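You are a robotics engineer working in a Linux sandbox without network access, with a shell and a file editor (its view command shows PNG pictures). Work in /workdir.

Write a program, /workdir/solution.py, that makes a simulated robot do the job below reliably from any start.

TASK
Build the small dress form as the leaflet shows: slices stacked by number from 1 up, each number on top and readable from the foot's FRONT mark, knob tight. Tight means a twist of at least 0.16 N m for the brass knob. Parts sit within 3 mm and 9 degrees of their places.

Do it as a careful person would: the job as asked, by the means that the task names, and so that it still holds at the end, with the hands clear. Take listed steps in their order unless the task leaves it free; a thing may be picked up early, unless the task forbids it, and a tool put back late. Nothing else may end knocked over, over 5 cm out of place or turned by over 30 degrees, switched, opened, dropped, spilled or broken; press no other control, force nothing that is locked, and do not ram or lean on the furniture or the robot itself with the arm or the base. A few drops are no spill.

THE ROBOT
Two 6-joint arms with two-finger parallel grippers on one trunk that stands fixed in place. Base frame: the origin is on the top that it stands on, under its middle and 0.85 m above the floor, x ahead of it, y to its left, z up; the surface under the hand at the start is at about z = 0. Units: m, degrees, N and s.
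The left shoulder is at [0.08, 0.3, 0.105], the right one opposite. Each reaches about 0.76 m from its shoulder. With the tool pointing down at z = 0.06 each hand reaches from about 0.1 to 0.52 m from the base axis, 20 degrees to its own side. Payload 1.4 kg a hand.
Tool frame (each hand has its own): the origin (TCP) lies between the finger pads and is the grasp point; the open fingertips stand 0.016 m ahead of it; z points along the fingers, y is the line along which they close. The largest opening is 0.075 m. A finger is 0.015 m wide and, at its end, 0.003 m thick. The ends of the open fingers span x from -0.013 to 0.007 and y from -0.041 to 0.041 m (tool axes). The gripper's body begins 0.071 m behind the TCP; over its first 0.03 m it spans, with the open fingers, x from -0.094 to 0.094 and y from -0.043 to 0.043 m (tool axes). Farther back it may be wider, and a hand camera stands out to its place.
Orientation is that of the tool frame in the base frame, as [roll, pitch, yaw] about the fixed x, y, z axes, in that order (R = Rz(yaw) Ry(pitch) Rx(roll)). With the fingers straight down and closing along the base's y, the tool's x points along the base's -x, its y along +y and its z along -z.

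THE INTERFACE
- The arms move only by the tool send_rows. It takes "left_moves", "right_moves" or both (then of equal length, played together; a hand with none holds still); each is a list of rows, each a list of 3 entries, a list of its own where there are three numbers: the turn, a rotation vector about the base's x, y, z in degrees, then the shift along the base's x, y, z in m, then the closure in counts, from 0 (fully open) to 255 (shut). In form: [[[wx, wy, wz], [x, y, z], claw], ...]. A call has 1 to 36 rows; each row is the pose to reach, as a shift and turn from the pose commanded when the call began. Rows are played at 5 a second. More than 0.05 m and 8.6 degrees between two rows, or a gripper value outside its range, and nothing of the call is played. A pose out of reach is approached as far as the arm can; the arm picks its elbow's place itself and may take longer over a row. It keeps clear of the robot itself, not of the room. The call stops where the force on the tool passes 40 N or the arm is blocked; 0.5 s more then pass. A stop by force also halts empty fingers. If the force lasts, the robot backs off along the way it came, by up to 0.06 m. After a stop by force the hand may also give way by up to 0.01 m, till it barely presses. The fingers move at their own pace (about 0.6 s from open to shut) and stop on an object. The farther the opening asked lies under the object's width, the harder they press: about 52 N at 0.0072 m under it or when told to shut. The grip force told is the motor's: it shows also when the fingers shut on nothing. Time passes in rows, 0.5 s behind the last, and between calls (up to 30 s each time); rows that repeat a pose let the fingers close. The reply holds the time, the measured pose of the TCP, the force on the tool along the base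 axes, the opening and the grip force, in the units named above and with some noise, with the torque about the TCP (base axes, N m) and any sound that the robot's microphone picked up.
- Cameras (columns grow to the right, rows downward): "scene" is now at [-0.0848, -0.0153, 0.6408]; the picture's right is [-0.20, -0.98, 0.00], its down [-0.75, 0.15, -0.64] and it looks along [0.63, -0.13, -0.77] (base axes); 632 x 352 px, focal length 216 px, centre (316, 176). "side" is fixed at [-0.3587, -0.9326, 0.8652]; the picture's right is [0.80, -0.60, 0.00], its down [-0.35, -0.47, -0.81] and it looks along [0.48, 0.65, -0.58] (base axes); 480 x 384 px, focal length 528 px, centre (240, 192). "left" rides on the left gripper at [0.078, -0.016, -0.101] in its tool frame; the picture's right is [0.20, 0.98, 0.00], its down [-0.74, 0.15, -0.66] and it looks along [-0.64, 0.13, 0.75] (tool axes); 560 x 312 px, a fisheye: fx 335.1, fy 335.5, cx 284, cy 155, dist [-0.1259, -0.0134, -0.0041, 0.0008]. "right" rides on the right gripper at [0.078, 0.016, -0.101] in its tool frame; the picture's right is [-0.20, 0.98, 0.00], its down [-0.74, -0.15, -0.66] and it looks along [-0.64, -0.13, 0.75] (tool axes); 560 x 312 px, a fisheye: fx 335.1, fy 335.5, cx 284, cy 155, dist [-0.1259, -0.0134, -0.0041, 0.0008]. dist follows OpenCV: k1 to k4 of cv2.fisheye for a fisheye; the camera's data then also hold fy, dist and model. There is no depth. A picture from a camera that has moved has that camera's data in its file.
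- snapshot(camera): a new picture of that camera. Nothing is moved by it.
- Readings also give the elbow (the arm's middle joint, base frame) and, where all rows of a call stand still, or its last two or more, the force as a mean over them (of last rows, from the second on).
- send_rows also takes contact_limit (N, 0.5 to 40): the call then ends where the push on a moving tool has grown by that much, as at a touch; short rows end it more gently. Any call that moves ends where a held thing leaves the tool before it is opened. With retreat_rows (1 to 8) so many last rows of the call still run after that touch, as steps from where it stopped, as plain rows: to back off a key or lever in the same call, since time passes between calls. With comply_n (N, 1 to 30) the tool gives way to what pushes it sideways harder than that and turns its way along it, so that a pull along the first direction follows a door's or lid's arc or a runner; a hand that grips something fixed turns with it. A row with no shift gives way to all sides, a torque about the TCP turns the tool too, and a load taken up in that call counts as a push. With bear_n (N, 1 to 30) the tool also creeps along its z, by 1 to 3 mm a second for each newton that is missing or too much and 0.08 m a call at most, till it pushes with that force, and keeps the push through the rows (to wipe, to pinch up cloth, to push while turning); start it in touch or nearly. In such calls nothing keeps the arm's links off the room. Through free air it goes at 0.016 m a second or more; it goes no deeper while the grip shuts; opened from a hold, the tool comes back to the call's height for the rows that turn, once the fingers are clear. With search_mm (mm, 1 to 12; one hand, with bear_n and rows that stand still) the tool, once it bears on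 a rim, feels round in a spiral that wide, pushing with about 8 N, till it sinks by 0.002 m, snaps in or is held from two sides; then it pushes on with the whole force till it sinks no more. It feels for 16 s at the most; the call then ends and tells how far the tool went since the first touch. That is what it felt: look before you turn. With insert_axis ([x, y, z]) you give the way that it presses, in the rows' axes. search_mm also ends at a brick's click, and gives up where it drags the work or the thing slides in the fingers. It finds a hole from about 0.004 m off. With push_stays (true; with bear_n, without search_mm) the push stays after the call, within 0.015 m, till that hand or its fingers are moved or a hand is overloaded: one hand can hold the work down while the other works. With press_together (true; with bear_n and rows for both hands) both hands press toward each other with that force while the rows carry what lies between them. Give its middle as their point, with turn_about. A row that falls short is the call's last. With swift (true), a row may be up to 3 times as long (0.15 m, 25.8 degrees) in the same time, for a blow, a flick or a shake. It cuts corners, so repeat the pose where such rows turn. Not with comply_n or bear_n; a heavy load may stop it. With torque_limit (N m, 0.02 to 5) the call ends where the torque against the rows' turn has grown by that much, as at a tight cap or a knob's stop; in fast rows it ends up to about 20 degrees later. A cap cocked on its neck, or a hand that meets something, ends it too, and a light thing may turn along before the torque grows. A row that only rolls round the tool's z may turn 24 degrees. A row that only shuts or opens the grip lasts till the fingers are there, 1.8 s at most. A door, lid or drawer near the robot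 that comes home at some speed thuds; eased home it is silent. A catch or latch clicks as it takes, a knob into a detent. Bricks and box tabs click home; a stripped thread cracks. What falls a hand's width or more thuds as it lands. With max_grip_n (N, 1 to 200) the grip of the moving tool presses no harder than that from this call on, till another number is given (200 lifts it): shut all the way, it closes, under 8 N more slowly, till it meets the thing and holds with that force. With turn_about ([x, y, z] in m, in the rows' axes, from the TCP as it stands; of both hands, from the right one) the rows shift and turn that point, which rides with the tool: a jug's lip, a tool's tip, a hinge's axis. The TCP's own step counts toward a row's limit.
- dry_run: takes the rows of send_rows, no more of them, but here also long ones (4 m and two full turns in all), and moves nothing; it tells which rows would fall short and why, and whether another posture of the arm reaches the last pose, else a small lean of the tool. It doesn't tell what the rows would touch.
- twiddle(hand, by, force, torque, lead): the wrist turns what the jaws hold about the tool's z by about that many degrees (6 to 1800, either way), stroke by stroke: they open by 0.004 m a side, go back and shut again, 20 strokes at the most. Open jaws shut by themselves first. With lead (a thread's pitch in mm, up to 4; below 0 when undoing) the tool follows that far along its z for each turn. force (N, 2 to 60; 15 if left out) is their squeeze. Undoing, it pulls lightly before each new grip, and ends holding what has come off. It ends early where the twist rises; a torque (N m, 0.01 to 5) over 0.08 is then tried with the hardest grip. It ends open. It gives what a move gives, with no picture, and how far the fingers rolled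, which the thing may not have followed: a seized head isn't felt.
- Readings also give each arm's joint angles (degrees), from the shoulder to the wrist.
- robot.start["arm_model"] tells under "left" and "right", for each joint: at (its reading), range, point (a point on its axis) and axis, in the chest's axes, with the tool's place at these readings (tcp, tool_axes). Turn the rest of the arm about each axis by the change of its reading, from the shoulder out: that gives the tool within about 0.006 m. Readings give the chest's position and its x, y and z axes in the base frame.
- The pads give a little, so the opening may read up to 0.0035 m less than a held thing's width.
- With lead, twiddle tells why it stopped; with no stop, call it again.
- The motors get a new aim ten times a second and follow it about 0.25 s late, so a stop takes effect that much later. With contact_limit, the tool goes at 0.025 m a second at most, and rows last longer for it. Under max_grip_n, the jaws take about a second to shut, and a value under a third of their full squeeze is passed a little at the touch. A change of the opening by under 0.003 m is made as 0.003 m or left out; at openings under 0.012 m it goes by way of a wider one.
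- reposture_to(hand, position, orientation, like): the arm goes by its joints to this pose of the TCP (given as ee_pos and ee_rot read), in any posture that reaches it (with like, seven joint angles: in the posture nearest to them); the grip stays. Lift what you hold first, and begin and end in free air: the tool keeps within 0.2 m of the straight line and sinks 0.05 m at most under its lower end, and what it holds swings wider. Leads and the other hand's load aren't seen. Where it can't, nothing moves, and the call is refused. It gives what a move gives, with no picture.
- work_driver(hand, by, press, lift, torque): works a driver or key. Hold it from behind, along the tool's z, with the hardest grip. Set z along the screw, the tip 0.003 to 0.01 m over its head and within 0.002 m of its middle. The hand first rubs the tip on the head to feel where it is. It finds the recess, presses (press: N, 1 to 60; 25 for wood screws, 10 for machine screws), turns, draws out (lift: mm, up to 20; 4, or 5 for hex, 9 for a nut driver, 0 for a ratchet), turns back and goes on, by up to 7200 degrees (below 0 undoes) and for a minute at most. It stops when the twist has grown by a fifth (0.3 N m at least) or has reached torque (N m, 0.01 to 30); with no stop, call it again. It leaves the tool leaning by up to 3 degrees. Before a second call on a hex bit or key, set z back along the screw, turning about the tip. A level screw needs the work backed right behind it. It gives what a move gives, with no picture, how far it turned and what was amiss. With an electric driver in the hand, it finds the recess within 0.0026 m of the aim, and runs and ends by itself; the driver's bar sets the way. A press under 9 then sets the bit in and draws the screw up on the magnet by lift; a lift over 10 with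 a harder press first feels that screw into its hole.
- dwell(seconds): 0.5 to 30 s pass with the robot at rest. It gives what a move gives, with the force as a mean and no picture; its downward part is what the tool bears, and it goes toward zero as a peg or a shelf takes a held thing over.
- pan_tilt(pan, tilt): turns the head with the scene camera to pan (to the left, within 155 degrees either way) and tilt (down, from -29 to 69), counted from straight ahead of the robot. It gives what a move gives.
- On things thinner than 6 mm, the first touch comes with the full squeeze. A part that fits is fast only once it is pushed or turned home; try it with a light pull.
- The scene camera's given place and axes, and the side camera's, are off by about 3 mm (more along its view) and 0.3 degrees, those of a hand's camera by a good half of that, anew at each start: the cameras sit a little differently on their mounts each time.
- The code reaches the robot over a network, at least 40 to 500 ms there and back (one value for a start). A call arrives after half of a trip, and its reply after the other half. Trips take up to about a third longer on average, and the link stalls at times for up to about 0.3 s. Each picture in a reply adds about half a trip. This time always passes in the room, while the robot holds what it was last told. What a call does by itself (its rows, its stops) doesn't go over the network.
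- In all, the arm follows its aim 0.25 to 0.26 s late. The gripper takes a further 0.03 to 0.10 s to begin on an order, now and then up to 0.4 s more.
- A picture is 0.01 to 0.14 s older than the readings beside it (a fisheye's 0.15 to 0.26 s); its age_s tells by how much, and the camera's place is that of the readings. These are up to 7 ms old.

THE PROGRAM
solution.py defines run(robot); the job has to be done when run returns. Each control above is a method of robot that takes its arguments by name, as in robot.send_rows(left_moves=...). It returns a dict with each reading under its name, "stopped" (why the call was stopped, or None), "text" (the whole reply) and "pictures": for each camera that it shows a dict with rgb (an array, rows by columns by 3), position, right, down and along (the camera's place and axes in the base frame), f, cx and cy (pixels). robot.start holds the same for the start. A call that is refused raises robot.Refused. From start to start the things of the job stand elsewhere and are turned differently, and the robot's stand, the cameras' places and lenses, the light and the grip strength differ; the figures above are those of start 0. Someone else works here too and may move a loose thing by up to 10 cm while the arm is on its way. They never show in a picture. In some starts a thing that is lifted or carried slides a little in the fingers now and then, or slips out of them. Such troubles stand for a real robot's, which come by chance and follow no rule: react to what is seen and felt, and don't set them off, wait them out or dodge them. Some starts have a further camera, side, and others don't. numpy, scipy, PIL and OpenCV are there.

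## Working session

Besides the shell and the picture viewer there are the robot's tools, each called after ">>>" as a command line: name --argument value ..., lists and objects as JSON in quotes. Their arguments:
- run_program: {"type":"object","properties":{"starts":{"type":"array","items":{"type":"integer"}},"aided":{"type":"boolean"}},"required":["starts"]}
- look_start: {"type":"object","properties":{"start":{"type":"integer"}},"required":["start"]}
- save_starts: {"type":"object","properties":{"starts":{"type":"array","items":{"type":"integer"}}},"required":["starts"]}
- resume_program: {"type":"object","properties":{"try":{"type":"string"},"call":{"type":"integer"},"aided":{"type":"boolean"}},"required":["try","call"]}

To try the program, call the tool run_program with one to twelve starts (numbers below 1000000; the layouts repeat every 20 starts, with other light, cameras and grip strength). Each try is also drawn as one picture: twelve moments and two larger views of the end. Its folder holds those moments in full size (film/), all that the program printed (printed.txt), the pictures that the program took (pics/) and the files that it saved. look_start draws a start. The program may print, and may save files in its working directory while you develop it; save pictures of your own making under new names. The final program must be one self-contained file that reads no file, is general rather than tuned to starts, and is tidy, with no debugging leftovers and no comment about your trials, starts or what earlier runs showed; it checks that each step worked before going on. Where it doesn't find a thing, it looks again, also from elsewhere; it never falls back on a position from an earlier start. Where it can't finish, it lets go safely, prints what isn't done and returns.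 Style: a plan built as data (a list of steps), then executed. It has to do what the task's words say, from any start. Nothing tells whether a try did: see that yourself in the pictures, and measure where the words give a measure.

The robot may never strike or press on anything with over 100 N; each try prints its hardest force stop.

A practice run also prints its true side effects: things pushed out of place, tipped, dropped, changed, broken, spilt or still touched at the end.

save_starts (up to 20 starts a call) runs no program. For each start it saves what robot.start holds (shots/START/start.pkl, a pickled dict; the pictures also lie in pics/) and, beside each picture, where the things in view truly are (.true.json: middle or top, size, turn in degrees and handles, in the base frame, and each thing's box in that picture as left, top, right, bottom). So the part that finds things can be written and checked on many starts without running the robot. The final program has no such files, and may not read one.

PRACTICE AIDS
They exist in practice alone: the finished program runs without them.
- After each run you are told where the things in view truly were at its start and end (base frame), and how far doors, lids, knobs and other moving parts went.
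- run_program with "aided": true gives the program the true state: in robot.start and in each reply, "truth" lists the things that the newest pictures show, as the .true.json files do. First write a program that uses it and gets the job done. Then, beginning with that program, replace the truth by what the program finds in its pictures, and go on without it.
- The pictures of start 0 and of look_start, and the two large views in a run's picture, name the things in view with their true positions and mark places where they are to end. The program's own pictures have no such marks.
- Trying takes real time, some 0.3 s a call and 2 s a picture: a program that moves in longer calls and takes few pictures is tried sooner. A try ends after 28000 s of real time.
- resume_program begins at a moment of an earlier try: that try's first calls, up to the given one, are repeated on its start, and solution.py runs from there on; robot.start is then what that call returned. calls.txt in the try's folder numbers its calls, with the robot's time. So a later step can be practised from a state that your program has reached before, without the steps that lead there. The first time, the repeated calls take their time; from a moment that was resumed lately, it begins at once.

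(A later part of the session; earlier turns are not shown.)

```bash
cd /workdir && ls -la . src dev && wc -l src/*.py dev/*.py && cat src/10_geometry.py src/20_arm.py
```

```text
.:
total 52
drwxr-xr-x  9 agent agent  4096 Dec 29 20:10 .
drwxr-xr-x 22 root  root   4096 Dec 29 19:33 ..
drwxr-xr-x  2 agent agent  4096 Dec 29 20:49 dev
drwxr-xr-x  2 agent agent  4096 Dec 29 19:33 pics
drwxr-xr-x 15 agent agent  4096 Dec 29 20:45 runs
drwxr-xr-x 22 agent agent  4096 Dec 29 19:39 shots
-rw-r--r--  1 agent agent 15326 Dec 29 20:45 solution.py
drwxr-xr-x  2 agent agent  4096 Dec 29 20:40 src
drwxr-xr-x  3 agent agent  4096 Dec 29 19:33 start0
drwxr-xr-x  2 agent agent  4096 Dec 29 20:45 tmp

dev:
total 112
drwxr-xr-x 2 agent agent 4096 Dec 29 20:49 .
drwxr-xr-x 9 agent agent 4096 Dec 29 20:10 ..
-rw-r--r-- 1 agent agent 1892 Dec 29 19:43 base0.py
-rw-r--r-- 1 agent agent 2579 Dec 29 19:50 base1.py
-rw-r--r-- 1 agent agent 1559 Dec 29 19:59 cam.py
-rw-r--r-- 1 agent agent 1686 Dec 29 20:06 cloud.py
-rw-r--r-- 1 agent agent 1974 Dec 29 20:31 collect.py
-rw-r--r-- 1 agent agent 2539 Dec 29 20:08 fit2.py
-rw-r--r-- 1 agent agent 2541 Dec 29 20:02 fitmodel.py
-rw-r--r-- 1 agent agent 2594 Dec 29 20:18 harness.py
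-rw-r--r-- 1 agent agent 1976 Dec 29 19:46 kin.py
-rw-r--r-- 1 agent agent 1673 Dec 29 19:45 kin0.py
-rw-r--r-- 1 agent agent 3125 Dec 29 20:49 lib.py
-rw-r--r-- 1 agent agent 5361 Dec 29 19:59 sfm.py
-rw-r--r-- 1 agent agent  881 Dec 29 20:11 show.py
-rw-r--r-- 1 agent agent  466 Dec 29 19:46 t1.py
-rw-r--r-- 1 agent agent  912 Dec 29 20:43 t10.py
-rw-r--r-- 1 agent agent  647 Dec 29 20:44 t11.py
-rw-r--r-- 1 agent agent 1385 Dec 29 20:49 t12.py
-rw-r--r-- 1 agent agent 1155 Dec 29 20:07 t2.py
-rw-r--r-- 1 agent agent  625 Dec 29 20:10 t3.py
-rw-r--r-- 1 agent agent 1092 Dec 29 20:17 t4.py
-rw-r--r-- 1 agent agent 1437 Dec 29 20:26 t5.py
-rw-r--r-- 1 agent agent  400 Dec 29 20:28 t6.py
-rw-r--r-- 1 agent agent 1145 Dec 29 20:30 t7.py
-rw-r--r-- 1 agent agent  423 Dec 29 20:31 t8.py
-rw-r--r-- 1 agent agent 2141 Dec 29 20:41 t9.py

src:
total 40
drwxr-xr-x 2 agent agent  4096 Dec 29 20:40 .
drwxr-xr-x 9 agent agent  4096 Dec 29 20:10 ..
-rw-r--r-- 1 agent agent  3456 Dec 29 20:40 10_geometry.py
-rw-r--r-- 1 agent agent 12037 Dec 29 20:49 20_arm.py
-rw-r--r-- 1 agent agent  6081 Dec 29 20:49 30_calibration.py
-rw-r--r-- 1 agent agent  4858 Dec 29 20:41 40_fitting.py
   95 src/10_geometry.py
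  246 src/20_arm.py
  107 src/30_calibration.py
   89 src/40_fitting.py
   39 dev/base0.py
   44 dev/base1.py
   28 dev/cam.py
   25 dev/cloud.py
   33 dev/collect.py
   39 dev/fit2.py
   48 dev/fitmodel.py
   45 dev/harness.py
   45 dev/kin.py
   29 dev/kin0.py
   47 dev/lib.py
   83 dev/sfm.py
   14 dev/show.py
    9 dev/t1.py
   14 dev/t10.py
    5 dev/t11.py
   23 dev/t12.py
   19 dev/t2.py
    9 dev/t3.py
   17 dev/t4.py
   25 dev/t5.py
    6 dev/t6.py
   18 dev/t7.py
    8 dev/t8.py
   32 dev/t9.py
 1241 total
import copy

import cv2
import numpy as np
from scipy import sparse
from scipy.optimize import linear_sum_assignment
from scipy.sparse.csgraph import connected_components
from scipy.spatial.transform import Rotation

UP = np.array([0.0, 0.0, 1.0])


# ---------------------------------------------------------------- geometry

def skew(v):
    """Cross-product matrices of one or many vectors."""
    k = np.zeros(np.shape(v)[:-1] + (3, 3))
    k[..., 0, 1], k[..., 0, 2], k[..., 1, 2] = -v[..., 2], v[..., 1], -v[..., 0]
    return k - np.swapaxes(k, -1, -2)


def turn(vector):
    """Rotation matrix of a rotation vector in radians."""
    return cv2.Rodrigues(np.asarray(vector, float))[0]


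def rotvec(matrix):
    return Rotation.from_matrix(matrix).as_rotvec()


def yawed(degrees):
    return turn(np.radians(degrees) * UP)


def yaw_of(matrix):
    return np.degrees(np.arctan2(matrix[1, 0], matrix[0, 0]))


def wrap(degrees, period=360.0):
    return (degrees + period / 2) % period - period / 2


def tool(heading, lean):
    """Tool axes for fingers that lean from straight down toward a heading and close level."""
    return yawed(heading) @ turn([0, -np.radians(lean), 0]) @ np.diag([-1.0, 1.0, -1.0])


def unit(v):
    return v / np.linalg.norm(v, axis=-1, keepdims=True)


class View:
    """A picture with its lens and the camera's place (p) and axes (columns of R)."""

    def __init__(self, picture):
        self.rgb = picture["rgb"]
        self.p = np.array(picture["position"], float)
        axes = np.array([picture["right"], picture["down"], picture["along"]]).T
        self.R = Rotation.from_matrix(axes).as_matrix()
        self.f = np.array([picture["f"], picture.get("fy", picture["f"])])
        self.centre = np.array([picture["cx"], picture["cy"]])
        self.dist = np.array(picture["dist"]) if picture.get("model") == "fisheye" else None
        self.free = np.ones(self.rgb.shape[:2], np.uint8)

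    def sample(self, pixels):
        """Colours at a two-dimensional array of pixel places."""
        return cv2.remap(self.rgb, pixels.astype(np.float32), None, cv2.INTER_LINEAR).astype(np.float32)

    def sees(self, points):
        """Which points lie in the picture and not behind the hand's own fingers."""
        column, row = np.moveaxis(np.round(self.project(points)).astype(int), -1, 0)
        height, width = self.free.shape
        inside = (column > 3) & (column < width - 4) & (row > 3) & (row < height - 4)
        return inside & (self.free[row * inside, column * inside] > 0)

    def bend(self, angle):
        if self.dist is None:
            return np.tan(np.minimum(angle, 1.5))
        return angle * np.polyval(np.r_[self.dist[::-1], 1.0], angle * angle)

    def project(self, points):
        local = (points - self.p) @ self.R
        side = np.maximum(np.hypot(local[..., 0], local[..., 1]), 1e-12)
        angle = np.minimum(np.arctan2(side, local[..., 2]), 1.35)
        return local[..., :2] * (self.bend(angle) / side)[..., None] * self.f + self.centre

    def rays(self, pixels):
        """Unit rays through pixels, in the camera's own axes."""
        flat = (pixels - self.centre) / self.f
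        radius = np.maximum(np.hypot(flat[..., 0], flat[..., 1]), 1e-12)
        angles = np.linspace(0, 1.35, 2000)
        angle = np.interp(radius, self.bend(angles), angles)
        return np.concatenate([flat * (np.sin(angle) / radius)[..., None], np.cos(angle)[..., None]], -1)


# ---------------------------------------------------------------- the arms

JOINTS = [0, 1, 3, 4, 5, 6]
FRICTION = np.array([0.48, 1.05, 1.05, 1.15, 1.0, 0.85])      # degrees that a joint trails its aim
PLAY = np.array([0.17, 0.057, 0.017, 0.02, 0.11, 0.074])      # degrees that a link trails its motor
SAG = np.array([0.0, 0.05, 0.08, 0.15, 0.45, 0.0])            # degrees per N m of weight
STIFFNESS = np.radians([80.0, 80.0, 80.0, 10.0, 10.0, 10.0])  # N m per degree
ROCKING = np.array([1, -1, 1, -1, 1, 1]) * FRICTION
OPEN = 0.075

# What calibration finds: joint offsets (degrees), the camera's shift (mm) and turn (degrees) on its
# mount, and the arm's shift (mm) and tilt (degrees) on the trunk; usual values and their spread.
ERROR_MEAN = np.r_[np.zeros(15), 0.1, -1.1]
ERROR_SPREAD = np.array([0.4] + [2.0] * 5 + [1.5] * 3 + [0.2] * 3 + [20.0] * 3 + [0.2] * 2)

# Balls (x, y, z, radius) that cover the hand, in tool axes; a finger's y counts from its pad.
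FINGER = np.array([[0, 2, 10, 6], [-3, 4, -3, 8], [-6, 6, -18, 11], [-20, 6, -22, 10], [-8, 10, -38, 14],
                   [-32, 10, -40, 14], [-10, 14, -58, 17], [-42, 14, -58, 17], [-75, 14, -60, 16]]) * 1e-3
PALM = np.array([[-15, -22, -82, 23], [-15, 22, -82, 23], [-72, -22, -84, 23], [-72, 22, -84, 23],
                 [-44, 0, -110, 34], [-44, 0, -145, 34], [-44, 0, -180, 34],
                 [15, 8, -120, 14], [50, 13, -117, 14], [88, 18, -112, 18]]) * 1e-3

# Corners of what the hand hides from its own camera.
FINGER_HULL = np.array([[6, 0, 16], [6, 3, 16], [-7, 0, 16], [-7, 3, 16], [7, 0, -60], [7, 29, -52], [7, 29, -62],
                        [-55, 0, -43], [-60, 24, -48], [-80, 0, -60], [-90, 24, -60]]) * 1e-3
PALM_HULL = np.array([[x, y, z] for x in (8, -90) for y in (-50, 50) for z in (-66, -95)]) * 1e-3


class Trouble(Exception):
    """A step did not work."""


class Chain:
    """Kinematics of six joints, given by their axes at the angles zero."""

    def __init__(self, zero, points, axes, tcp, tool_axes):
        self.zero, self.points, self.axes, self.tcp, self.tool_axes = zero, points, axes, tcp, tool_axes

    def corrected(self, errors):
        tilt = turn(np.radians([errors[15], errors[16], 0]))
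        shift = self.points[0] - tilt @ self.points[0] + errors[12:15] * 1e-3
        return Chain(self.zero - errors[:6], self.points @ tilt.T + shift, self.axes @ tilt.T,
                     tilt @ self.tcp + shift, tilt @ self.tool_axes)

    def frames(self, q):
        """Tool pose, joint axes and points on them at joint angles q."""
        R, t, axes, points = np.eye(3), np.zeros(3), [], []
        for axis, point, angle in zip(self.axes, self.points, np.radians(q - self.zero)):
            axes.append(R @ axis)
            points.append(R @ point + t)
            step = turn(axis * angle)
            t, R = t + R @ (point - step @ point), R @ step
        return R @ self.tcp + t, R @ self.tool_axes, np.array(axes), np.array(points)

    def forward(self, q):
        return self.frames(q)[:2]

    def solve(self, p, R, q=None):
        """Joint angles of a tool pose, or None where there are none."""
        if q is None:
            reach, upward = p - 0.17 * R[:, 2] - self.points[0], np.sign(self.axes[0, 2])
            q = np.array([np.degrees(np.arctan2(reach[1], reach[0])) * upward, 5, 90, 55, 90, 0.0])
            q[5] = np.sign(self.axes[5, 2]) * wrap(yaw_of(R @ self.forward(q)[1].T))
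        for _ in range(25):
            at, turned, axes, points = self.frames(q)
            error = np.r_[p - at, 0.2 * rotvec(R @ turned.T)]
            if np.abs(error).max() < 2e-6:
                return q
            jacobian = np.vstack([np.cross(axes, at - points).T, 0.2 * axes.T])
            step = np.degrees(np.linalg.solve(jacobian.T @ jacobian + 1e-6 * np.eye(6), jacobian.T @ error))
            q = q + step * min(1.0, 25.0 / np.abs(step).max())
        return None


class Arm:
    """One arm: its calibration, and moves given as true poses of the tool."""

    def __init__(self, bot, name):
        self.bot, self.name = bot, name
        model, chest = bot.reading["arm_model"][name], np.array(bot.reading["chest position"])
        self.model = Chain(np.array(model["at"])[JOINTS], np.array(model["point"])[JOINTS] + chest,
                           unit(np.array(model["axis"])[JOINTS]), np.array(model["tcp"]) + chest,
                           Rotation.from_matrix(np.array(model["tool_axes"]).T).as_matrix())
        self.limits = np.array(model["range"])[JOINTS]
        self.side = np.sign(self.model.points[0, 1])
        p, R = self.read_pose()
        camera = View(bot.reading["pictures"][name])
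        self.mount = R.T @ (camera.p - p), R.T @ camera.R
        self.claw, self.load = 0, 0.0
        self.command = self.motors()
        self.aim = self.joints()
        self.anchor = self.aim, p
        self.correct(ERROR_MEAN)

    def correct(self, errors):
        self.errors, self.true = errors, self.model.corrected(errors)

    def room(self, q):
        """Degrees left to the nearest joint limit."""
        return -np.inf if q is None else min((q - self.limits[:, 0]).min(), (self.limits[:, 1] - q).min())

    def balls(self, q, width=OPEN):
        """Balls (x, y, z, radius) that cover the hand and the arm."""
        p, R, axes, points = self.true.frames(q)
        finger = FINGER + [0, width / 2, 0, 0]
        hand = np.vstack([finger, finger * [1, -1, 1, 1], PALM * [1, -self.side, 1, 1]])
        forearm = np.linspace(points[2], points[3], 6)
        links = np.vstack([points[4] - 0.02 * axes[4], forearm, np.linspace(points[2], points[1], 6)[1:4]])
        return np.vstack([np.c_[p + hand[:, :3] @ R.T, hand[:, 3]], np.c_[links, np.full(len(links), 0.052)]])

    def weight(self, q):
        """Torque of the arm's own weight about each joint."""
        p, R, axes, points = self.model.frames(q)
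        masses = [(1, 1.3, (points[1] + points[2]) / 2), (2, 0.9, (points[2] + points[3]) / 2),
                  (3, 0.45, points[4]), (5, 0.9, p - R @ [0.044, 0, 0.1])]
        return sum((np.arange(6) <= joint) * (axes * np.cross(centre - points, -9.81 * mass * UP)).sum(1)
                   for joint, mass, centre in masses)

    def effort(self, q, force, at=(0, 0, 0), torque=(0, 0, 0)):
        """Degrees to add to the joints' aims so that a point of the tool exerts a force and a torque."""
        p, R, axes, points = self.true.frames(q)
        return (np.cross(axes, p + R @ at - points) @ force + axes @ torque) / STIFFNESS

    def read_pose(self):
        reading = self.bot.reading
        return (np.array(reading[self.name + "_ee_pos"]),
                Rotation.from_euler("xyz", reading[self.name + "_ee_rot"], degrees=True).as_matrix())

    def motors(self):
        rough = np.array(self.bot.reading[self.name + "_joint angles"])[JOINTS]
        fine = self.model.solve(*self.read_pose(), rough)
        return fine if fine is not None and np.abs(fine - rough).max() < 0.6 else rough

    def joints(self):
        """Joint angles behind the gears."""
        q = self.motors()
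        return q + SAG * self.weight(q) - PLAY * np.clip((self.command - q) / FRICTION, -1, 1)

    def pose(self):
        return self.true.forward(self.joints())

    def width(self):
        return self.bot.reading[self.name + "_gripper_width"]

    def camera(self, q, errors):
        p, R = self.model.corrected(errors).forward(q)
        return p + R @ (self.mount[0] + errors[6:9] * 1e-3), R @ turn(np.radians(errors[9:12])) @ self.mount[1]

    def send(self, commands, **options):
        """Play motor angles as rows; False if the robot stopped short."""
        rows, last = [], self.command
        for q in commands:
            q = np.clip(q, self.limits[:, 0] + 0.3, self.limits[:, 1] - 0.3)
            (p0, R0), (p1, R1) = self.model.forward(last), self.model.forward(q)
            count = int(max(np.linalg.norm(p1 - p0) / 0.045, np.degrees(np.linalg.norm(rotvec(R1 @ R0.T))) / 8)) + 1
            rows += list(np.linspace(last, q, count + 1)[1:])
            last = q
        for batch in np.array_split(rows, (len(rows) + 35) // 36):
            p0, R0 = self.model.forward(self.command)
            moves = [[np.degrees(rotvec(R @ R0.T)).tolist(), (p - p0).tolist(), self.claw]
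                     for p, R in map(self.model.forward, batch)]
            reply = self.bot.call("send_rows", **{self.name + "_moves": moves}, **options)
            self.command = batch[-1]
            if reply["stopped"] or any("out of reach" in key for key in reply):
                self.command = self.motors()
                self.aim = self.joints()
                return False
        return True

    def play(self, aims, extras):
        """Run through joint aims, each with an extra in degrees, bearing the load in the hand."""
        commands = [q - SAG * self.weight(q) + self.effort(q, self.load * UP) + extra for q, extra in zip(aims, extras)]
        if not self.send(commands):
            raise Trouble("the %s arm was stopped" % self.name)
        self.aim = aims[-1]

    def line(self, p, R, step, start=None):
        """Joint aims along a straight line of the tool, step metres a row."""
        q = self.aim if start is None else start
        p0, R0 = self.true.forward(q)
        spin = rotvec(R @ R0.T)
        count = int(max(np.linalg.norm(p - p0) / step, np.linalg.norm(spin) * 0.22 / step)) + 1
        aims = []
        for share in np.arange(1, count + 1) / count:
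            q = self.true.solve(p0 + (p - p0) * share, turn(spin * share) @ R0, q)
            if q is None:
                raise Trouble("the %s hand cannot reach" % self.name)
            aims.append(q)
        return aims

    def follow(self, aims, settle=False):
        """Run through aims, leading each joint by its friction; settle rocks the friction out at the end."""
        lead, extras, last = np.zeros(6), [], self.aim
        for q in aims:
            lead = np.clip(lead + (q - last) * 6, -FRICTION, FRICTION)
            extras.append(lead)
            last = q
        extras += [0.85 * lead, 0.7 * lead]
        if settle:
            extras += rocking(np.linspace(1.3, 0.55, 18)) + [np.zeros(6)]
        self.play(list(aims) + [last] * (len(extras) - len(aims)), extras)

    def move(self, p, R, step=0.03, settle=False):
        self.follow(self.line(p, R, step), settle)

    def grip(self, width, rows=3, **options):
        """Open or shut the fingers where the hand is."""
        self.claw = int(round(255 * (1 - min(width, OPEN) / OPEN)))
        self.send([self.command] * rows, **options)
        return self.width()

    def look(self):
        view = View(self.bot.call("snapshot", camera=self.name)["pictures"][self.name])
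        return self.placed(view, self.joints(), self.width())

    def placed(self, view, q, width):
        """A view of this hand's camera with its calibrated place and the fingers masked."""
        view.joints, (view.p, view.R) = q, self.camera(q, self.errors)
        p, R = self.true.forward(q)
        finger = FINGER_HULL + [0, width / 2, 0]
        for corners in (finger, finger * [1, -1, 1], PALM_HULL):
            corners = np.linspace(corners[:, None], corners[None], 5).reshape(-1, 3)
            cv2.fillConvexPoly(view.free, cv2.convexHull(view.project(p + corners @ R.T).astype(np.int32)), 0)
        view.free = cv2.erode(view.free, np.ones((9, 9)))
        return view


def rocking(sizes):
    """Extras that rock every joint to and fro by so many times its friction."""
    return [(-1) ** (i // 2) * size * ROCKING for i, size in enumerate(sizes)]


class Bot:
    """The robot with its latest readings."""

    def __init__(self, robot):
        self.robot, self.reading = robot, robot.start
        self.left, self.right = Arm(self, "left"), Arm(self, "right")

    def call(self, control, **arguments):
        reply = getattr(self.robot, control)(**arguments)
        if "left_ee_pos" in reply:
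            self.reading = reply
        return reply
```

```bash
cd /workdir && cat src/30_calibration.py src/40_fitting.py
```

```text
# ---------------------------------------------------------------- calibration

POSE_SPREAD = np.r_[[0.0004] * 3, np.radians([0.08] * 3)]     # how well a camera follows the kinematics
ANCHOR_SPREAD = 0.0007                                        # how well the first reading tells the tool's place


def feature_tracks(views):
    """Features seen in three or more views, as arrays of view number, track number and ray."""
    sift, rays, marks = cv2.SIFT_create(1000, contrastThreshold=0.012), [], []
    for view in views:
        free = cv2.erode(view.free * (cv2.blur(view.rgb.max(2), (15, 15)) > 12), np.ones((5, 5)))
        keys, described = sift.detectAndCompute(cv2.cvtColor(view.rgb, cv2.COLOR_RGB2GRAY), free)
        rays.append(view.rays(np.array([key.pt for key in keys]) - 0.25))
        marks.append(np.sqrt(described / described.sum(1, keepdims=True)))
    first = np.cumsum([0] + [len(r) for r in rays])
    links = []
    for i, j in zip(*np.triu_indices(len(views), 1)):
        alike = marks[i] @ marks[j].T
        best = alike.argmax(1)
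        gaps = np.sqrt(np.maximum(1 - np.partition(alike, -2, axis=1)[:, -2:], 0))
        a = np.flatnonzero((gaps[:, 1] < 0.75 * gaps[:, 0]) & (alike.argmax(0)[best] == np.arange(len(best))))
        across = unit(np.cross(views[j].p - views[i].p, rays[i][a] @ views[i].R.T))
        a = a[np.abs((across * (rays[j][best[a]] @ views[j].R.T)).sum(1)) < 0.15]
        if len(a) < 15:
            continue
        flat = [ray[:, :2] / ray[:, 2:] for ray in (rays[i][a], rays[j][best[a]])]
        agree = cv2.findEssentialMat(*flat, np.eye(3), cv2.USAC_ACCURATE, 0.999, 0.003)[1]
        if agree is not None and agree.sum() >= max(14, 0.4 * len(a)):
            links.append(np.c_[first[i] + a, first[j] + best[a]][agree[:, 0] > 0])
    links = np.vstack(links)
    graph = sparse.coo_matrix((np.ones(len(links)), links.T), shape=(first[-1], first[-1]))
    track = connected_components(graph, directed=False)[1]
    seen_in = np.repeat(np.arange(len(views)), np.diff(first))
    size = np.bincount(track)
    distinct = np.bincount(np.unique(np.c_[track, seen_in], axis=0)[:, 0])
    keep = ((size >= 3) & (size == distinct))[track]
    return seen_in[keep], np.unique(track[keep], return_inverse=True)[1], np.vstack(rays)[keep]


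def summed(index, values):
    total = np.zeros((index.max() + 1,) + values.shape[1:])
    np.add.at(total, index, values)
    return total


def kinematic_terms(arm, views, errors):
    """How far views, first reading and errors are from what is expected, in spreads, view by view."""
    gaps = []
    for view in views:
        p, R = arm.camera(view.joints, errors)
        gaps.append(np.r_[view.p - p, rotvec(view.R @ R.T)] / POSE_SPREAD)
    anchor = arm.model.corrected(errors).forward(arm.anchor[0])[0] - arm.anchor[1] + [0.0005, 0, 0.0005]
    return np.r_[np.ravel(gaps), anchor / ANCHOR_SPREAD, (errors - ERROR_MEAN) / ERROR_SPREAD]


def calibrate(arm, views):
    """Fit the arm's errors and the views' poses to the features in them, by bundle adjustment."""
    seen, track, ray = feature_tracks(views)
    n, errors = len(views), arm.errors
    p, R = np.array([view.p for view in views]), np.array([view.R for view in views])
    way = np.einsum("nij,nj->ni", R[seen], ray)
    off_ray = 1.001 * np.eye(3) - way[:, :, None] * way[:, None, :]
    points = np.linalg.solve(summed(track, off_ray), summed(track, off_ray @ (p[seen] + 0.6 * way)[..., None]))[..., 0]
    first = unit(np.cross(ray, [0, 1.0, 0]))
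    across = np.stack([first, np.cross(ray, first)], 1) * views[0].f[0]
    for step in range(32):
        distance = np.linalg.norm(points[track] - p[seen], axis=1)
        way = (points[track] - p[seen]) / distance[:, None]
        basis = across @ R[seen].transpose(0, 2, 1)
        miss = np.einsum("nij,nj->ni", basis, way)
        ahead = np.einsum("nij,nj,ni->n", R[seen], ray, way) > 0
        blur = max(0.5, 20 * 0.8 ** step)
        weight = ahead / (0.64 * (blur ** 2 + (miss ** 2).sum(1)))
        by_point = basis @ (np.eye(3) - way[:, :, None] * way[:, None, :]) / distance[:, None, None]
        by_camera = np.concatenate([-by_point, basis @ skew(way)], 2)
        point_t, camera_t = (d.transpose(0, 2, 1) * weight[:, None, None] for d in (by_point, by_camera))
        point_h, point_g = summed(track, point_t @ by_point), summed(track, point_t @ miss[..., None])
        point_h += np.eye(3) * (3 / ((points - p.mean(0)) ** 2).sum(1))[:, None, None]
        inverse = np.linalg.inv(point_h)
        mixed = np.zeros((len(points), n, 6, 3))
        mixed[track, seen] = camera_t @ by_point
        mixed = mixed.reshape(len(points), 6 * n, 3)
        reduced = mixed @ inverse

        gaps = kinematic_terms(arm, views, errors)
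        if step % 8 == 0:
            by_error = [kinematic_terms(arm, views, errors + 0.01 * e) - gaps for e in np.eye(len(errors))]
            slope = np.c_[np.eye(len(gaps), 6 * n) / np.tile(POSE_SPREAD, n), 100 * np.transpose(by_error)]
        trust = np.ones(len(gaps))
        trust[:6 * n] = np.repeat(1 / np.sqrt(1 + (gaps[:6 * n].reshape(n, 6) ** 2).mean(1) / 2), 6)
        h, g = slope.T @ (trust[:, None] * slope), slope.T @ (trust * gaps)
        h[:6 * n, :6 * n] -= np.tensordot(reduced, mixed, ([0, 2], [0, 2]))
        g[:6 * n] -= (reduced @ point_g).sum(0)[:, 0]
        for i in range(n):
            own, mine = slice(6 * i, 6 * i + 6), seen == i
            h[own, own] += (camera_t[mine] @ by_camera[mine]).sum(0)
            g[own] += (camera_t[mine] @ miss[mine, :, None]).sum(0)[:, 0]
        change = -np.linalg.solve(h, g)
        points = points - (inverse @ (point_g + (change[:6 * n] @ mixed)[..., None]))[..., 0]
        errors, change = errors + change[6 * n:], change[:6 * n].reshape(n, 6)
        p, R = p + change[:, :3], Rotation.from_rotvec(change[:, 3:]).as_matrix() @ R
        for view, place, axes in zip(views, p, R):
            view.p, view.R = place, axes
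    arm.correct(errors)
    return np.linalg.inv(h)[6 * n:, 6 * n:], np.sum(np.linalg.norm(miss, axis=1) < 1)


# ---------------------------------------------------------------- fitting shapes to edges

HOLE = 0.0125


class Thing:
    """An oval or round disc with a square hole. p is the middle of the hole's top, x the long axis;
    the disc's own middle lies bulge along y from the hole."""

    def __init__(self, name, length, width, height, bulge=0.0, tint=None):
        self.name, self.tint = name, tint
        self.size = np.array([length, width, height], float)
        self.p, self.R, self.bulge, self.hole = None, np.eye(3), bulge, HOLE

    def changed(self, step):
        """A copy shifted, turned and resized by the ten numbers of step."""
        other = copy.copy(self)
        other.p, other.R = self.p + step[:3], turn(step[3:6]) @ self.R
        other.size, other.bulge, other.hole = self.size + step[6:9], self.bulge + step[9], self.hole + step[10]
        return other

    def outline(self, eye):
        """Points on the edges, the edges' directions there, and which of them face the eye."""
        angle = np.linspace(0, 2 * np.pi, 40, endpoint=False)
        a, b, height = self.size * [0.5, 0.5, 1]
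        rim = np.c_[a * np.cos(angle), b * np.sin(angle) + self.bulge, 0 * angle]
        along = np.c_[-a * np.sin(angle), b * np.cos(angle), 0 * angle]
        local = (eye - self.p) @ self.R
        facing = (unit(np.cross(along, UP)) * unit(local - rim)).sum(1)
        side = np.c_[np.full(4, 0.5), np.linspace(-0.3, 0.3, 4), np.zeros(4)] * self.hole
        quarters = [yawed(90 * i) for i in range(4)]
        points = [rim, rim - height * UP] + [side @ quarter.T for quarter in quarters]
        ways = [along, along] + [np.tile(quarter[:, 1], (4, 1)) for quarter in quarters]
        shown = [(facing < 0) | (local[2] > 0), facing > 0.15, np.full(16, local[2] > 0.2 * np.linalg.norm(local))]
        return self.p + np.vstack(points) @ self.R.T, unit(np.vstack(ways)) @ self.R.T, np.concatenate(shown)


def edge_near(view, pixels, normals, reach):
    """Offset along each normal of the clearest edge within reach pixels, and its contrast."""
    offsets = np.arange(-reach - 1.5, reach + 1.6, 0.5)
    lines = pixels[:, None] + offsets[:, None] * normals[:, None]
    aside = normals[:, None, ::-1] * [1, -1]
    profile = sum(view.sample(lines + shift * aside) for shift in (-1, 0, 1)) / 3
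    contrast = np.linalg.norm(profile[:, 4:] - profile[:, :-4], axis=2)
    offsets = offsets[2:-2]
    peak = (contrast[:, 1:-1] >= contrast[:, :-2]) & (contrast[:, 1:-1] >= contrast[:, 2:])
    best = (peak * np.sqrt(contrast[:, 1:-1]) * np.exp(-0.5 * (offsets[1:-1] / reach) ** 2)).argmax(1) + 1
    before, at, after = (contrast[np.arange(len(best)), best + i] for i in (-1, 0, 1))
    fine = 0.25 * (after - before) / np.maximum(2 * at - before - after, 1e-6)
    return offsets[best] + np.clip(fine, -0.25, 0.25), at * peak.any(1)


def fit(thing, views, spread, reaches=(6, 4, 3, 2, 2)):
    """Move a thing onto its edges in the views. spread says how far each of its numbers may change.

    Gives the fitted copy; its support is the share of its visible outline that lies on an edge.
    """
    spread = np.asarray(spread, float)
    free, total = np.flatnonzero(spread), np.zeros(len(spread))
    fitted = thing.changed(total)
    for reach in reaches:
        nudged = [thing.changed(total + 1e-5 * np.eye(len(spread))[i]) for i in free]
        slopes, misses, contrasts = [], [], []
        for view in views:
            points, ways, shown = fitted.outline(view.p)
            shown &= view.sees(points)
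            if shown.sum() < 8:
                continue
            pixels = view.project(points[shown])
            normals = unit(view.project(points[shown] + 1e-4 * ways[shown]) - pixels)[:, ::-1] * [1, -1]
            miss, contrast = edge_near(view, pixels, normals, reach)
            moved = np.array([view.project(other.outline(view.p)[0][shown]) for other in nudged])
            slopes.append(((moved - pixels) * normals).sum(2).T / 1e-5)
            misses.append(miss)
            contrasts.append(contrast)
        if not misses:
            fitted.support, fitted.count = 0.0, 0
            return fitted
        slope, miss, contrast = np.vstack(slopes), np.concatenate(misses), np.concatenate(contrasts)
        step = np.zeros(len(free))
        for scale in reach * np.array([1, 0.5, 0.3, 0.2]):
            weight = np.minimum(contrast / 25, 1) / (1 + ((miss - slope @ step) / scale) ** 2) / 0.5 ** 2
            step = np.linalg.solve(slope.T @ (weight[:, None] * slope) + np.diag(spread[free] ** -2),
                                   slope.T @ (weight * miss) - total[free] / spread[free] ** 2)
        total[free] += step
        fitted = thing.changed(total)
    fitted.support = np.mean((np.abs(miss - slope @ step) < 0.9) & (contrast > 8))
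    fitted.count = len(miss)
    return fitted
```

```bash
cd /workdir && cat dev/harness.py dev/lib.py dev/show.py dev/collect.py dev/t12.py
```

```text
# ---- development harness (not part of the final program)
import pickle, time, traceback
np.set_printoptions(precision=2, suppress=True, linewidth=220)
_out = open('out.txt', 'w'); LOG = []; TRUTH = {}
def print(*a):
    _out.write(' '.join(str(x) for x in a) + '\n'); _out.flush()
_call = Bot.call
def _logged(self, control, **kw):
    r = _call(self, control, **kw); self.ncalls = getattr(self, 'ncalls', 0) + 1
    if 'truth' in r: TRUTH['now'] = r['truth']
    if r.get('stopped'): print('   !! stop', self.ncalls, r['stopped'])
    for k in r:
        if k not in self.robot.start and k not in ('taken', 'truth') and 'joints allow' not in k: print('   !! note', self.ncalls, k, ':', str(r[k])[:200])
    LOG.append(('call', self.ncalls, control, {k: v for k, v in r.items() if k not in ('pictures', 'text')}))
    return r
Bot.call = _logged
_look = Arm.look
def _looked(self):
    v = _look(self)
    LOG.append(('view', self.bot.ncalls, self.name, dict(links=v.links, width=v.width, errors=self.errors.copy(), p=v.p, R=v.R, f=v.f, centre=v.centre, dist=v.dist)))
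    return v
Arm.look = _looked
def state(arm, tag=''):
    r = arm.bot.reading; p, R = arm.pose(); pa, Ra = arm.forward(arm.aim)
    print(tag, '#%d' % getattr(arm.bot, 'ncalls', 0), 't', r['time'], arm.name, 'at', p * 1e3, 'err', (p - pa) * 1e3, np.degrees(rotvec(R @ Ra.T)), 'F', r[arm.name + '_force'], r[arm.name + '_moment'], 'w', r[arm.name + '_gripper_width'], r[arm.name + '_grasp_force'])
def truth(i, tag=''):
    t = TRUTH['now'][i]; print('   truth', tag, t['name'], t['centre'], t['yaw'], t['tilt']); return np.array(t['centre']), t['yaw']
def guarded(f):
    def run(robot):
        TRUTH['now'] = robot.start.get('truth')
        LOG.append(('start', {k: v for k, v in robot.start.items()}))
        try: f(robot)
        except Exception: print(traceback.format_exc())
        finally: pickle.dump(LOG, open('log.pkl', 'wb'))
    return run
CAL = {13: ([-2.55, 0.48, 0.17, 3.35, -0.69, -4.16, -1.8, 0.79, 2.12, 0.03, -0.05, 0.11], [0.61, 0.8, -0.87, 0.61, 0.94, -0.05, -1.27, -0.38, -0.45, -0.01, -0.11, 0.03]),
       10: ([1.43, 0.7, -0.87, -1.61, 1.35, 0.84, 1.37, -1.39, -2.31, 0.09, -0.22, 0.1], [-0.37, 0.36, -0.11, -0.02, 1.99, 0.86, 0.75, 1.27, -2.46, 0.04, -0.15, -0.09])}

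def exact(arm, p, R, tol=0.0008, tries=3, step=0.03):
    arm.move(p, R, step=step, settle=True); q = arm.aim.copy(); bias = np.zeros(6)
    for i in range(tries):
        if np.linalg.norm(arm.pose()[0] - p) < tol: break
        bias += 0.8 * (q - arm.joints())
        arm.follow([q + bias], settle=True)
    return bias
# loads the program's sources for offline work
import pickle, glob, sys, json, os
import numpy as np
np.set_printoptions(precision=2, suppress=True, linewidth=220)
for _f in sorted(glob.glob('/workdir/src/*.py')):
    exec(compile(open(_f).read(), _f, 'exec'), globals())
class FakeRobot:
    def __init__(s, start): s.start = start
def fakebot(n):
    return Bot(FakeRobot(pickle.load(open('/workdir/shots/%d/start.pkl' % n, 'rb'))))
def plot(x, y, xl, yl, size=(560, 260), hl=(), title='', colour=(0, 0, 200), im=None):
    if im is None: im = np.full((size[1], size[0], 3), 255, np.uint8)
    u = lambda a: ((np.asarray(a, float) - xl[0]) / (xl[1] - xl[0]) * size[0]).astype(int)
    v = lambda a: ((yl[1] - np.asarray(a, float)) / (yl[1] - yl[0]) * size[1]).astype(int)
    for z in hl: cv2.line(im, (0, int(v(z))), (size[0], int(v(z))), (255, 0, 0), 1)
    for a, b in zip(u(x), v(y)): cv2.circle(im, (int(a), int(b)), 1, colour, -1)
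    cv2.putText(im, title, (4, 14), 0, .45, (0, 0, 0)); cv2.rectangle(im, (0, 0), (size[0] - 1, size[1] - 1), (0, 0, 0))
    return im
def save(im, name='tmp/m0.png'): cv2.imwrite(name, np.ascontiguousarray(im[..., ::-1]))
def grid(ims, cols):
    ims = list(ims); h = max(i.shape[0] for i in ims); w = max(i.shape[1] for i in ims)
    ims = [np.pad(i if i.ndim == 3 else np.dstack([i] * 3), ((0, h - i.shape[0]), (0, w - i.shape[1]), (0, 0))) for i in ims]
    ims += [ims[0] * 0] * (-len(ims) % cols)
    return np.vstack([np.hstack(ims[i:i + cols]) for i in range(0, len(ims), cols)])
from PIL import Image
def load(run, errors=None, raw=False):
    """bot, list of views (with .name, .call, .truth) of a run made with the harness"""
    L = pickle.load(open(run + '/log.pkl', 'rb')); b = Bot(FakeRobot(L[0][1]))
    fs = sorted([f for f in glob.glob(run + '/pics/*.png') if not os.path.basename(f).startswith('000') and 'scene' not in f], key=lambda f: int(os.path.basename(f).split('_')[0]))
    V = []; tr = L[0][1].get('truth')
    for e in L[1:]:
        if e[0] == 'call': tr = e[3].get('truth', tr)
        if e[0] == 'view':
            f = fs[len(V)]; assert e[2] in f
            a = getattr(b, e[2]); a.correct((e[3]['errors'] if len(e[3]['errors']) > 12 and not raw else ERROR_MEAN) if errors is None else errors[e[2]])
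            v = View(dict(L[0][1]['pictures'][e[2]], rgb=np.array(Image.open(f).convert('RGB'))))
            a.placed(v, e[3]['links'], e[3]['width']); v.name, v.call, v.truth, v.width, v.file = e[2], e[1], tr, e[3]['width'], f
            V.append(v)
    return b, V
def draw(v, things=(), scale=2, mask=True):
    im = cv2.resize(v.rgb, None, fx=scale, fy=scale, interpolation=cv2.INTER_CUBIC)
    if mask:
        cs = cv2.findContours(cv2.resize(v.free, None, fx=scale, fy=scale, interpolation=0), cv2.RETR_LIST, 1)[0]; cv2.drawContours(im, cs, -1, (255, 255, 0), 1)
    for t in things:
        P, _, s = t.outline(v.p); s = s & v.sees(P)
        for u in (v.project(P[s]) + .5) * scale - .5: cv2.circle(im, tuple((u * 8).round().astype(int).tolist()), 8, (0, 255, 0), -1, cv2.LINE_AA, 3)
    return im[::-1, ::-1] if v.dist is not None else im
import sys,glob
from PIL import Image, ImageDraw
# show.py run cols scale first last [crop]
run,cols,scale,a,b=sys.argv[1],int(sys.argv[2]),float(sys.argv[3]),int(sys.argv[4]),int(sys.argv[5])
crop=tuple(map(int,sys.argv[6].split(','))) if len(sys.argv)>6 else (0,0,560,312)
fs=sorted([f for f in glob.glob(run+'/pics/*.png') if not f.split('/')[-1].startswith('000')],key=lambda f:int(f.split('/')[-1].split('_')[0]))
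print(len(fs)); fs=fs[a:b]
w,h=int((crop[2]-crop[0])*scale),int((crop[3]-crop[1])*scale)
W=Image.new('RGB',(w*cols,h*((len(fs)+cols-1)//cols)))
for i,f in enumerate(fs):
    im=Image.open(f)
    im=(im.rotate(180).crop(crop) if ('left' in f.split('/')[-1] or 'right' in f.split('/')[-1]) else im).resize((w,h),Image.LANCZOS)
    ImageDraw.Draw(im).text((3,3),f'{a+i} '+f.split('/')[-1][:-4],fill='red'); W.paste(im,(w*(i%cols),h*(i//cols)))
W.save('tmp/m0.png')
def clearance(arm, q, other, spine):
    B = arm.balls(q); c, r = B[:, :3], B[:, 3]
    d = [(c[:, 2] - r - 0.05).min(), (np.maximum(np.hypot(*(c[:, :2] - spine[:2]).T) - 0.02, c[:, 2] - 0.30) - r).min(),
         (np.linalg.norm(c[:, None] - other[None, :, :3], axis=2) - r[:, None] - other[None, :, 3]).min() - 0.02,
         (np.hypot(c[:, 0], c[:, 1]) - 0.06 - r).min(),
         (np.maximum(np.minimum(0.50 - c[:, 0], np.maximum(c[:, 1] + 0.46, np.minimum(0.26 - c[:, 0], c[:, 2] - 0.15))), c[:, 2] - 0.36) - r).min()]
    return min(d)
def plan_views(arm, other, spine, count, rng, q0):
    out = []; s = arm.side
    while len(out) < count:
        kind = len(out) % 4
        target = np.array([rng.uniform(.22, .40), s * rng.uniform(.18, .41), 0.02]) if kind < 3 else np.array([rng.uniform(.27, .42), rng.uniform(-.04, .04), .02])
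        R = tool(rng.uniform(-120, 120), rng.uniform(-35, 20))
        way = R @ unit(np.array([-.078, 0, .2])); p = target - way * rng.uniform(.17, .27) - R @ arm.mount[0]
        q = arm.solve(p, R)
        if arm.room(q) < 6 or p[2] < .075: continue
        if min(clearance(arm, q0 + (q - q0) * t, other, spine) for t in np.linspace(.05, 1, 20)) < 0.02: continue
        out.append(q); q0 = q
    return out
def glide(arm, q, **kw):
    n = int(np.abs(q - arm.aim).max() / 6) + 2
    arm.follow([arm.aim + (q - arm.aim) * t for t in np.linspace(0, 1, n)[1:]], **kw)
@guarded
def run(robot):
    b = Bot(robot); L, R = b.left, b.right; rng = np.random.default_rng(1); spine, _ = truth(1)
    for a in (L, R): a.move(np.array([0.27, 0.28 * a.side, 0.15]), tool(0, 5)); a.home = a.aim
    for a, o in ((R, L), (L, R)):
        Q = plan_views(a, o.balls(o.aim), spine, 36, rng, a.aim)
        for q in Q: glide(a, q); a.look()
        for q in Q[::-1]:
            if min(clearance(a, a.aim + (a.home - a.aim) * t, o.balls(o.aim), spine) for t in np.linspace(.05, 1, 20)) > .02: break
            glide(a, q)
        glide(a, a.home)
import lib,time
from lib import *
def check(b,a,W,skip=()):
    A=[];B=[]
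    for i,t in enumerate(b.robot.start['truth'][3:]):
        if t['centre'][1]*a.side<0 or i in skip: continue
        th=Thing('s',*t['size']); th.p=np.array(t['centre']); th.R=yawed(t['yaw']); th.p[2]=t['foot_top_z'][1]
        f=fit(th,W,[.01,.01,.01,0,0,.1,0,0,0,.004,0],(10,8,6,4)); f=fit(f,W,[.01,.01,.01,0,0,.1,0,0,.001,.01,0],(4,3,2))
        if f.support>.85: A.append(f.p+f.R[:,1]*f.bulge); B.append(th.p)
    A=np.array(A);B=np.array(B); a0,b0=A.mean(0),B.mean(0)
    G=Rotation.align_vectors(B-b0,A-a0)[0].as_matrix(); s=np.sqrt(((B-b0)**2).sum()/((A-a0)**2).sum())
    return 'n %d rot %s scale %.4f shift %s'%(len(A),np.degrees(rotvec(G)),s,(b0-a0)*1e3)
if __name__=='__main__':
  for run in ('runs/008_start13','runs/008_start10','runs/008_start16','runs/008_start7'):
    b,V=load(run)
    for a in (b.right,b.left):
      for sl in (slice(0,36),slice(0,14)):
        a.correct(ERROR_MEAN); W=[v for v in V if v.name==a.name][sl]
        for v in W: v.p,v.R=a.camera(v.joints,a.errors)
        t=time.time(); C,n=calibrate(a,W); t=time.time()-t
        g=kinematic_terms(a,W,a.errors)[:6*len(W)].reshape(-1,6)*POSE_SPREAD
        print(run[-2:],a.name,len(W),n,'%.0fs'%t,a.errors,'\n      res',g.std(0)*([1e3]*3+[57.3]*3),check(b,a,W,(4,) if run[-1]=='7' else ()))
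  print(np.sqrt(np.diag(C)))
```

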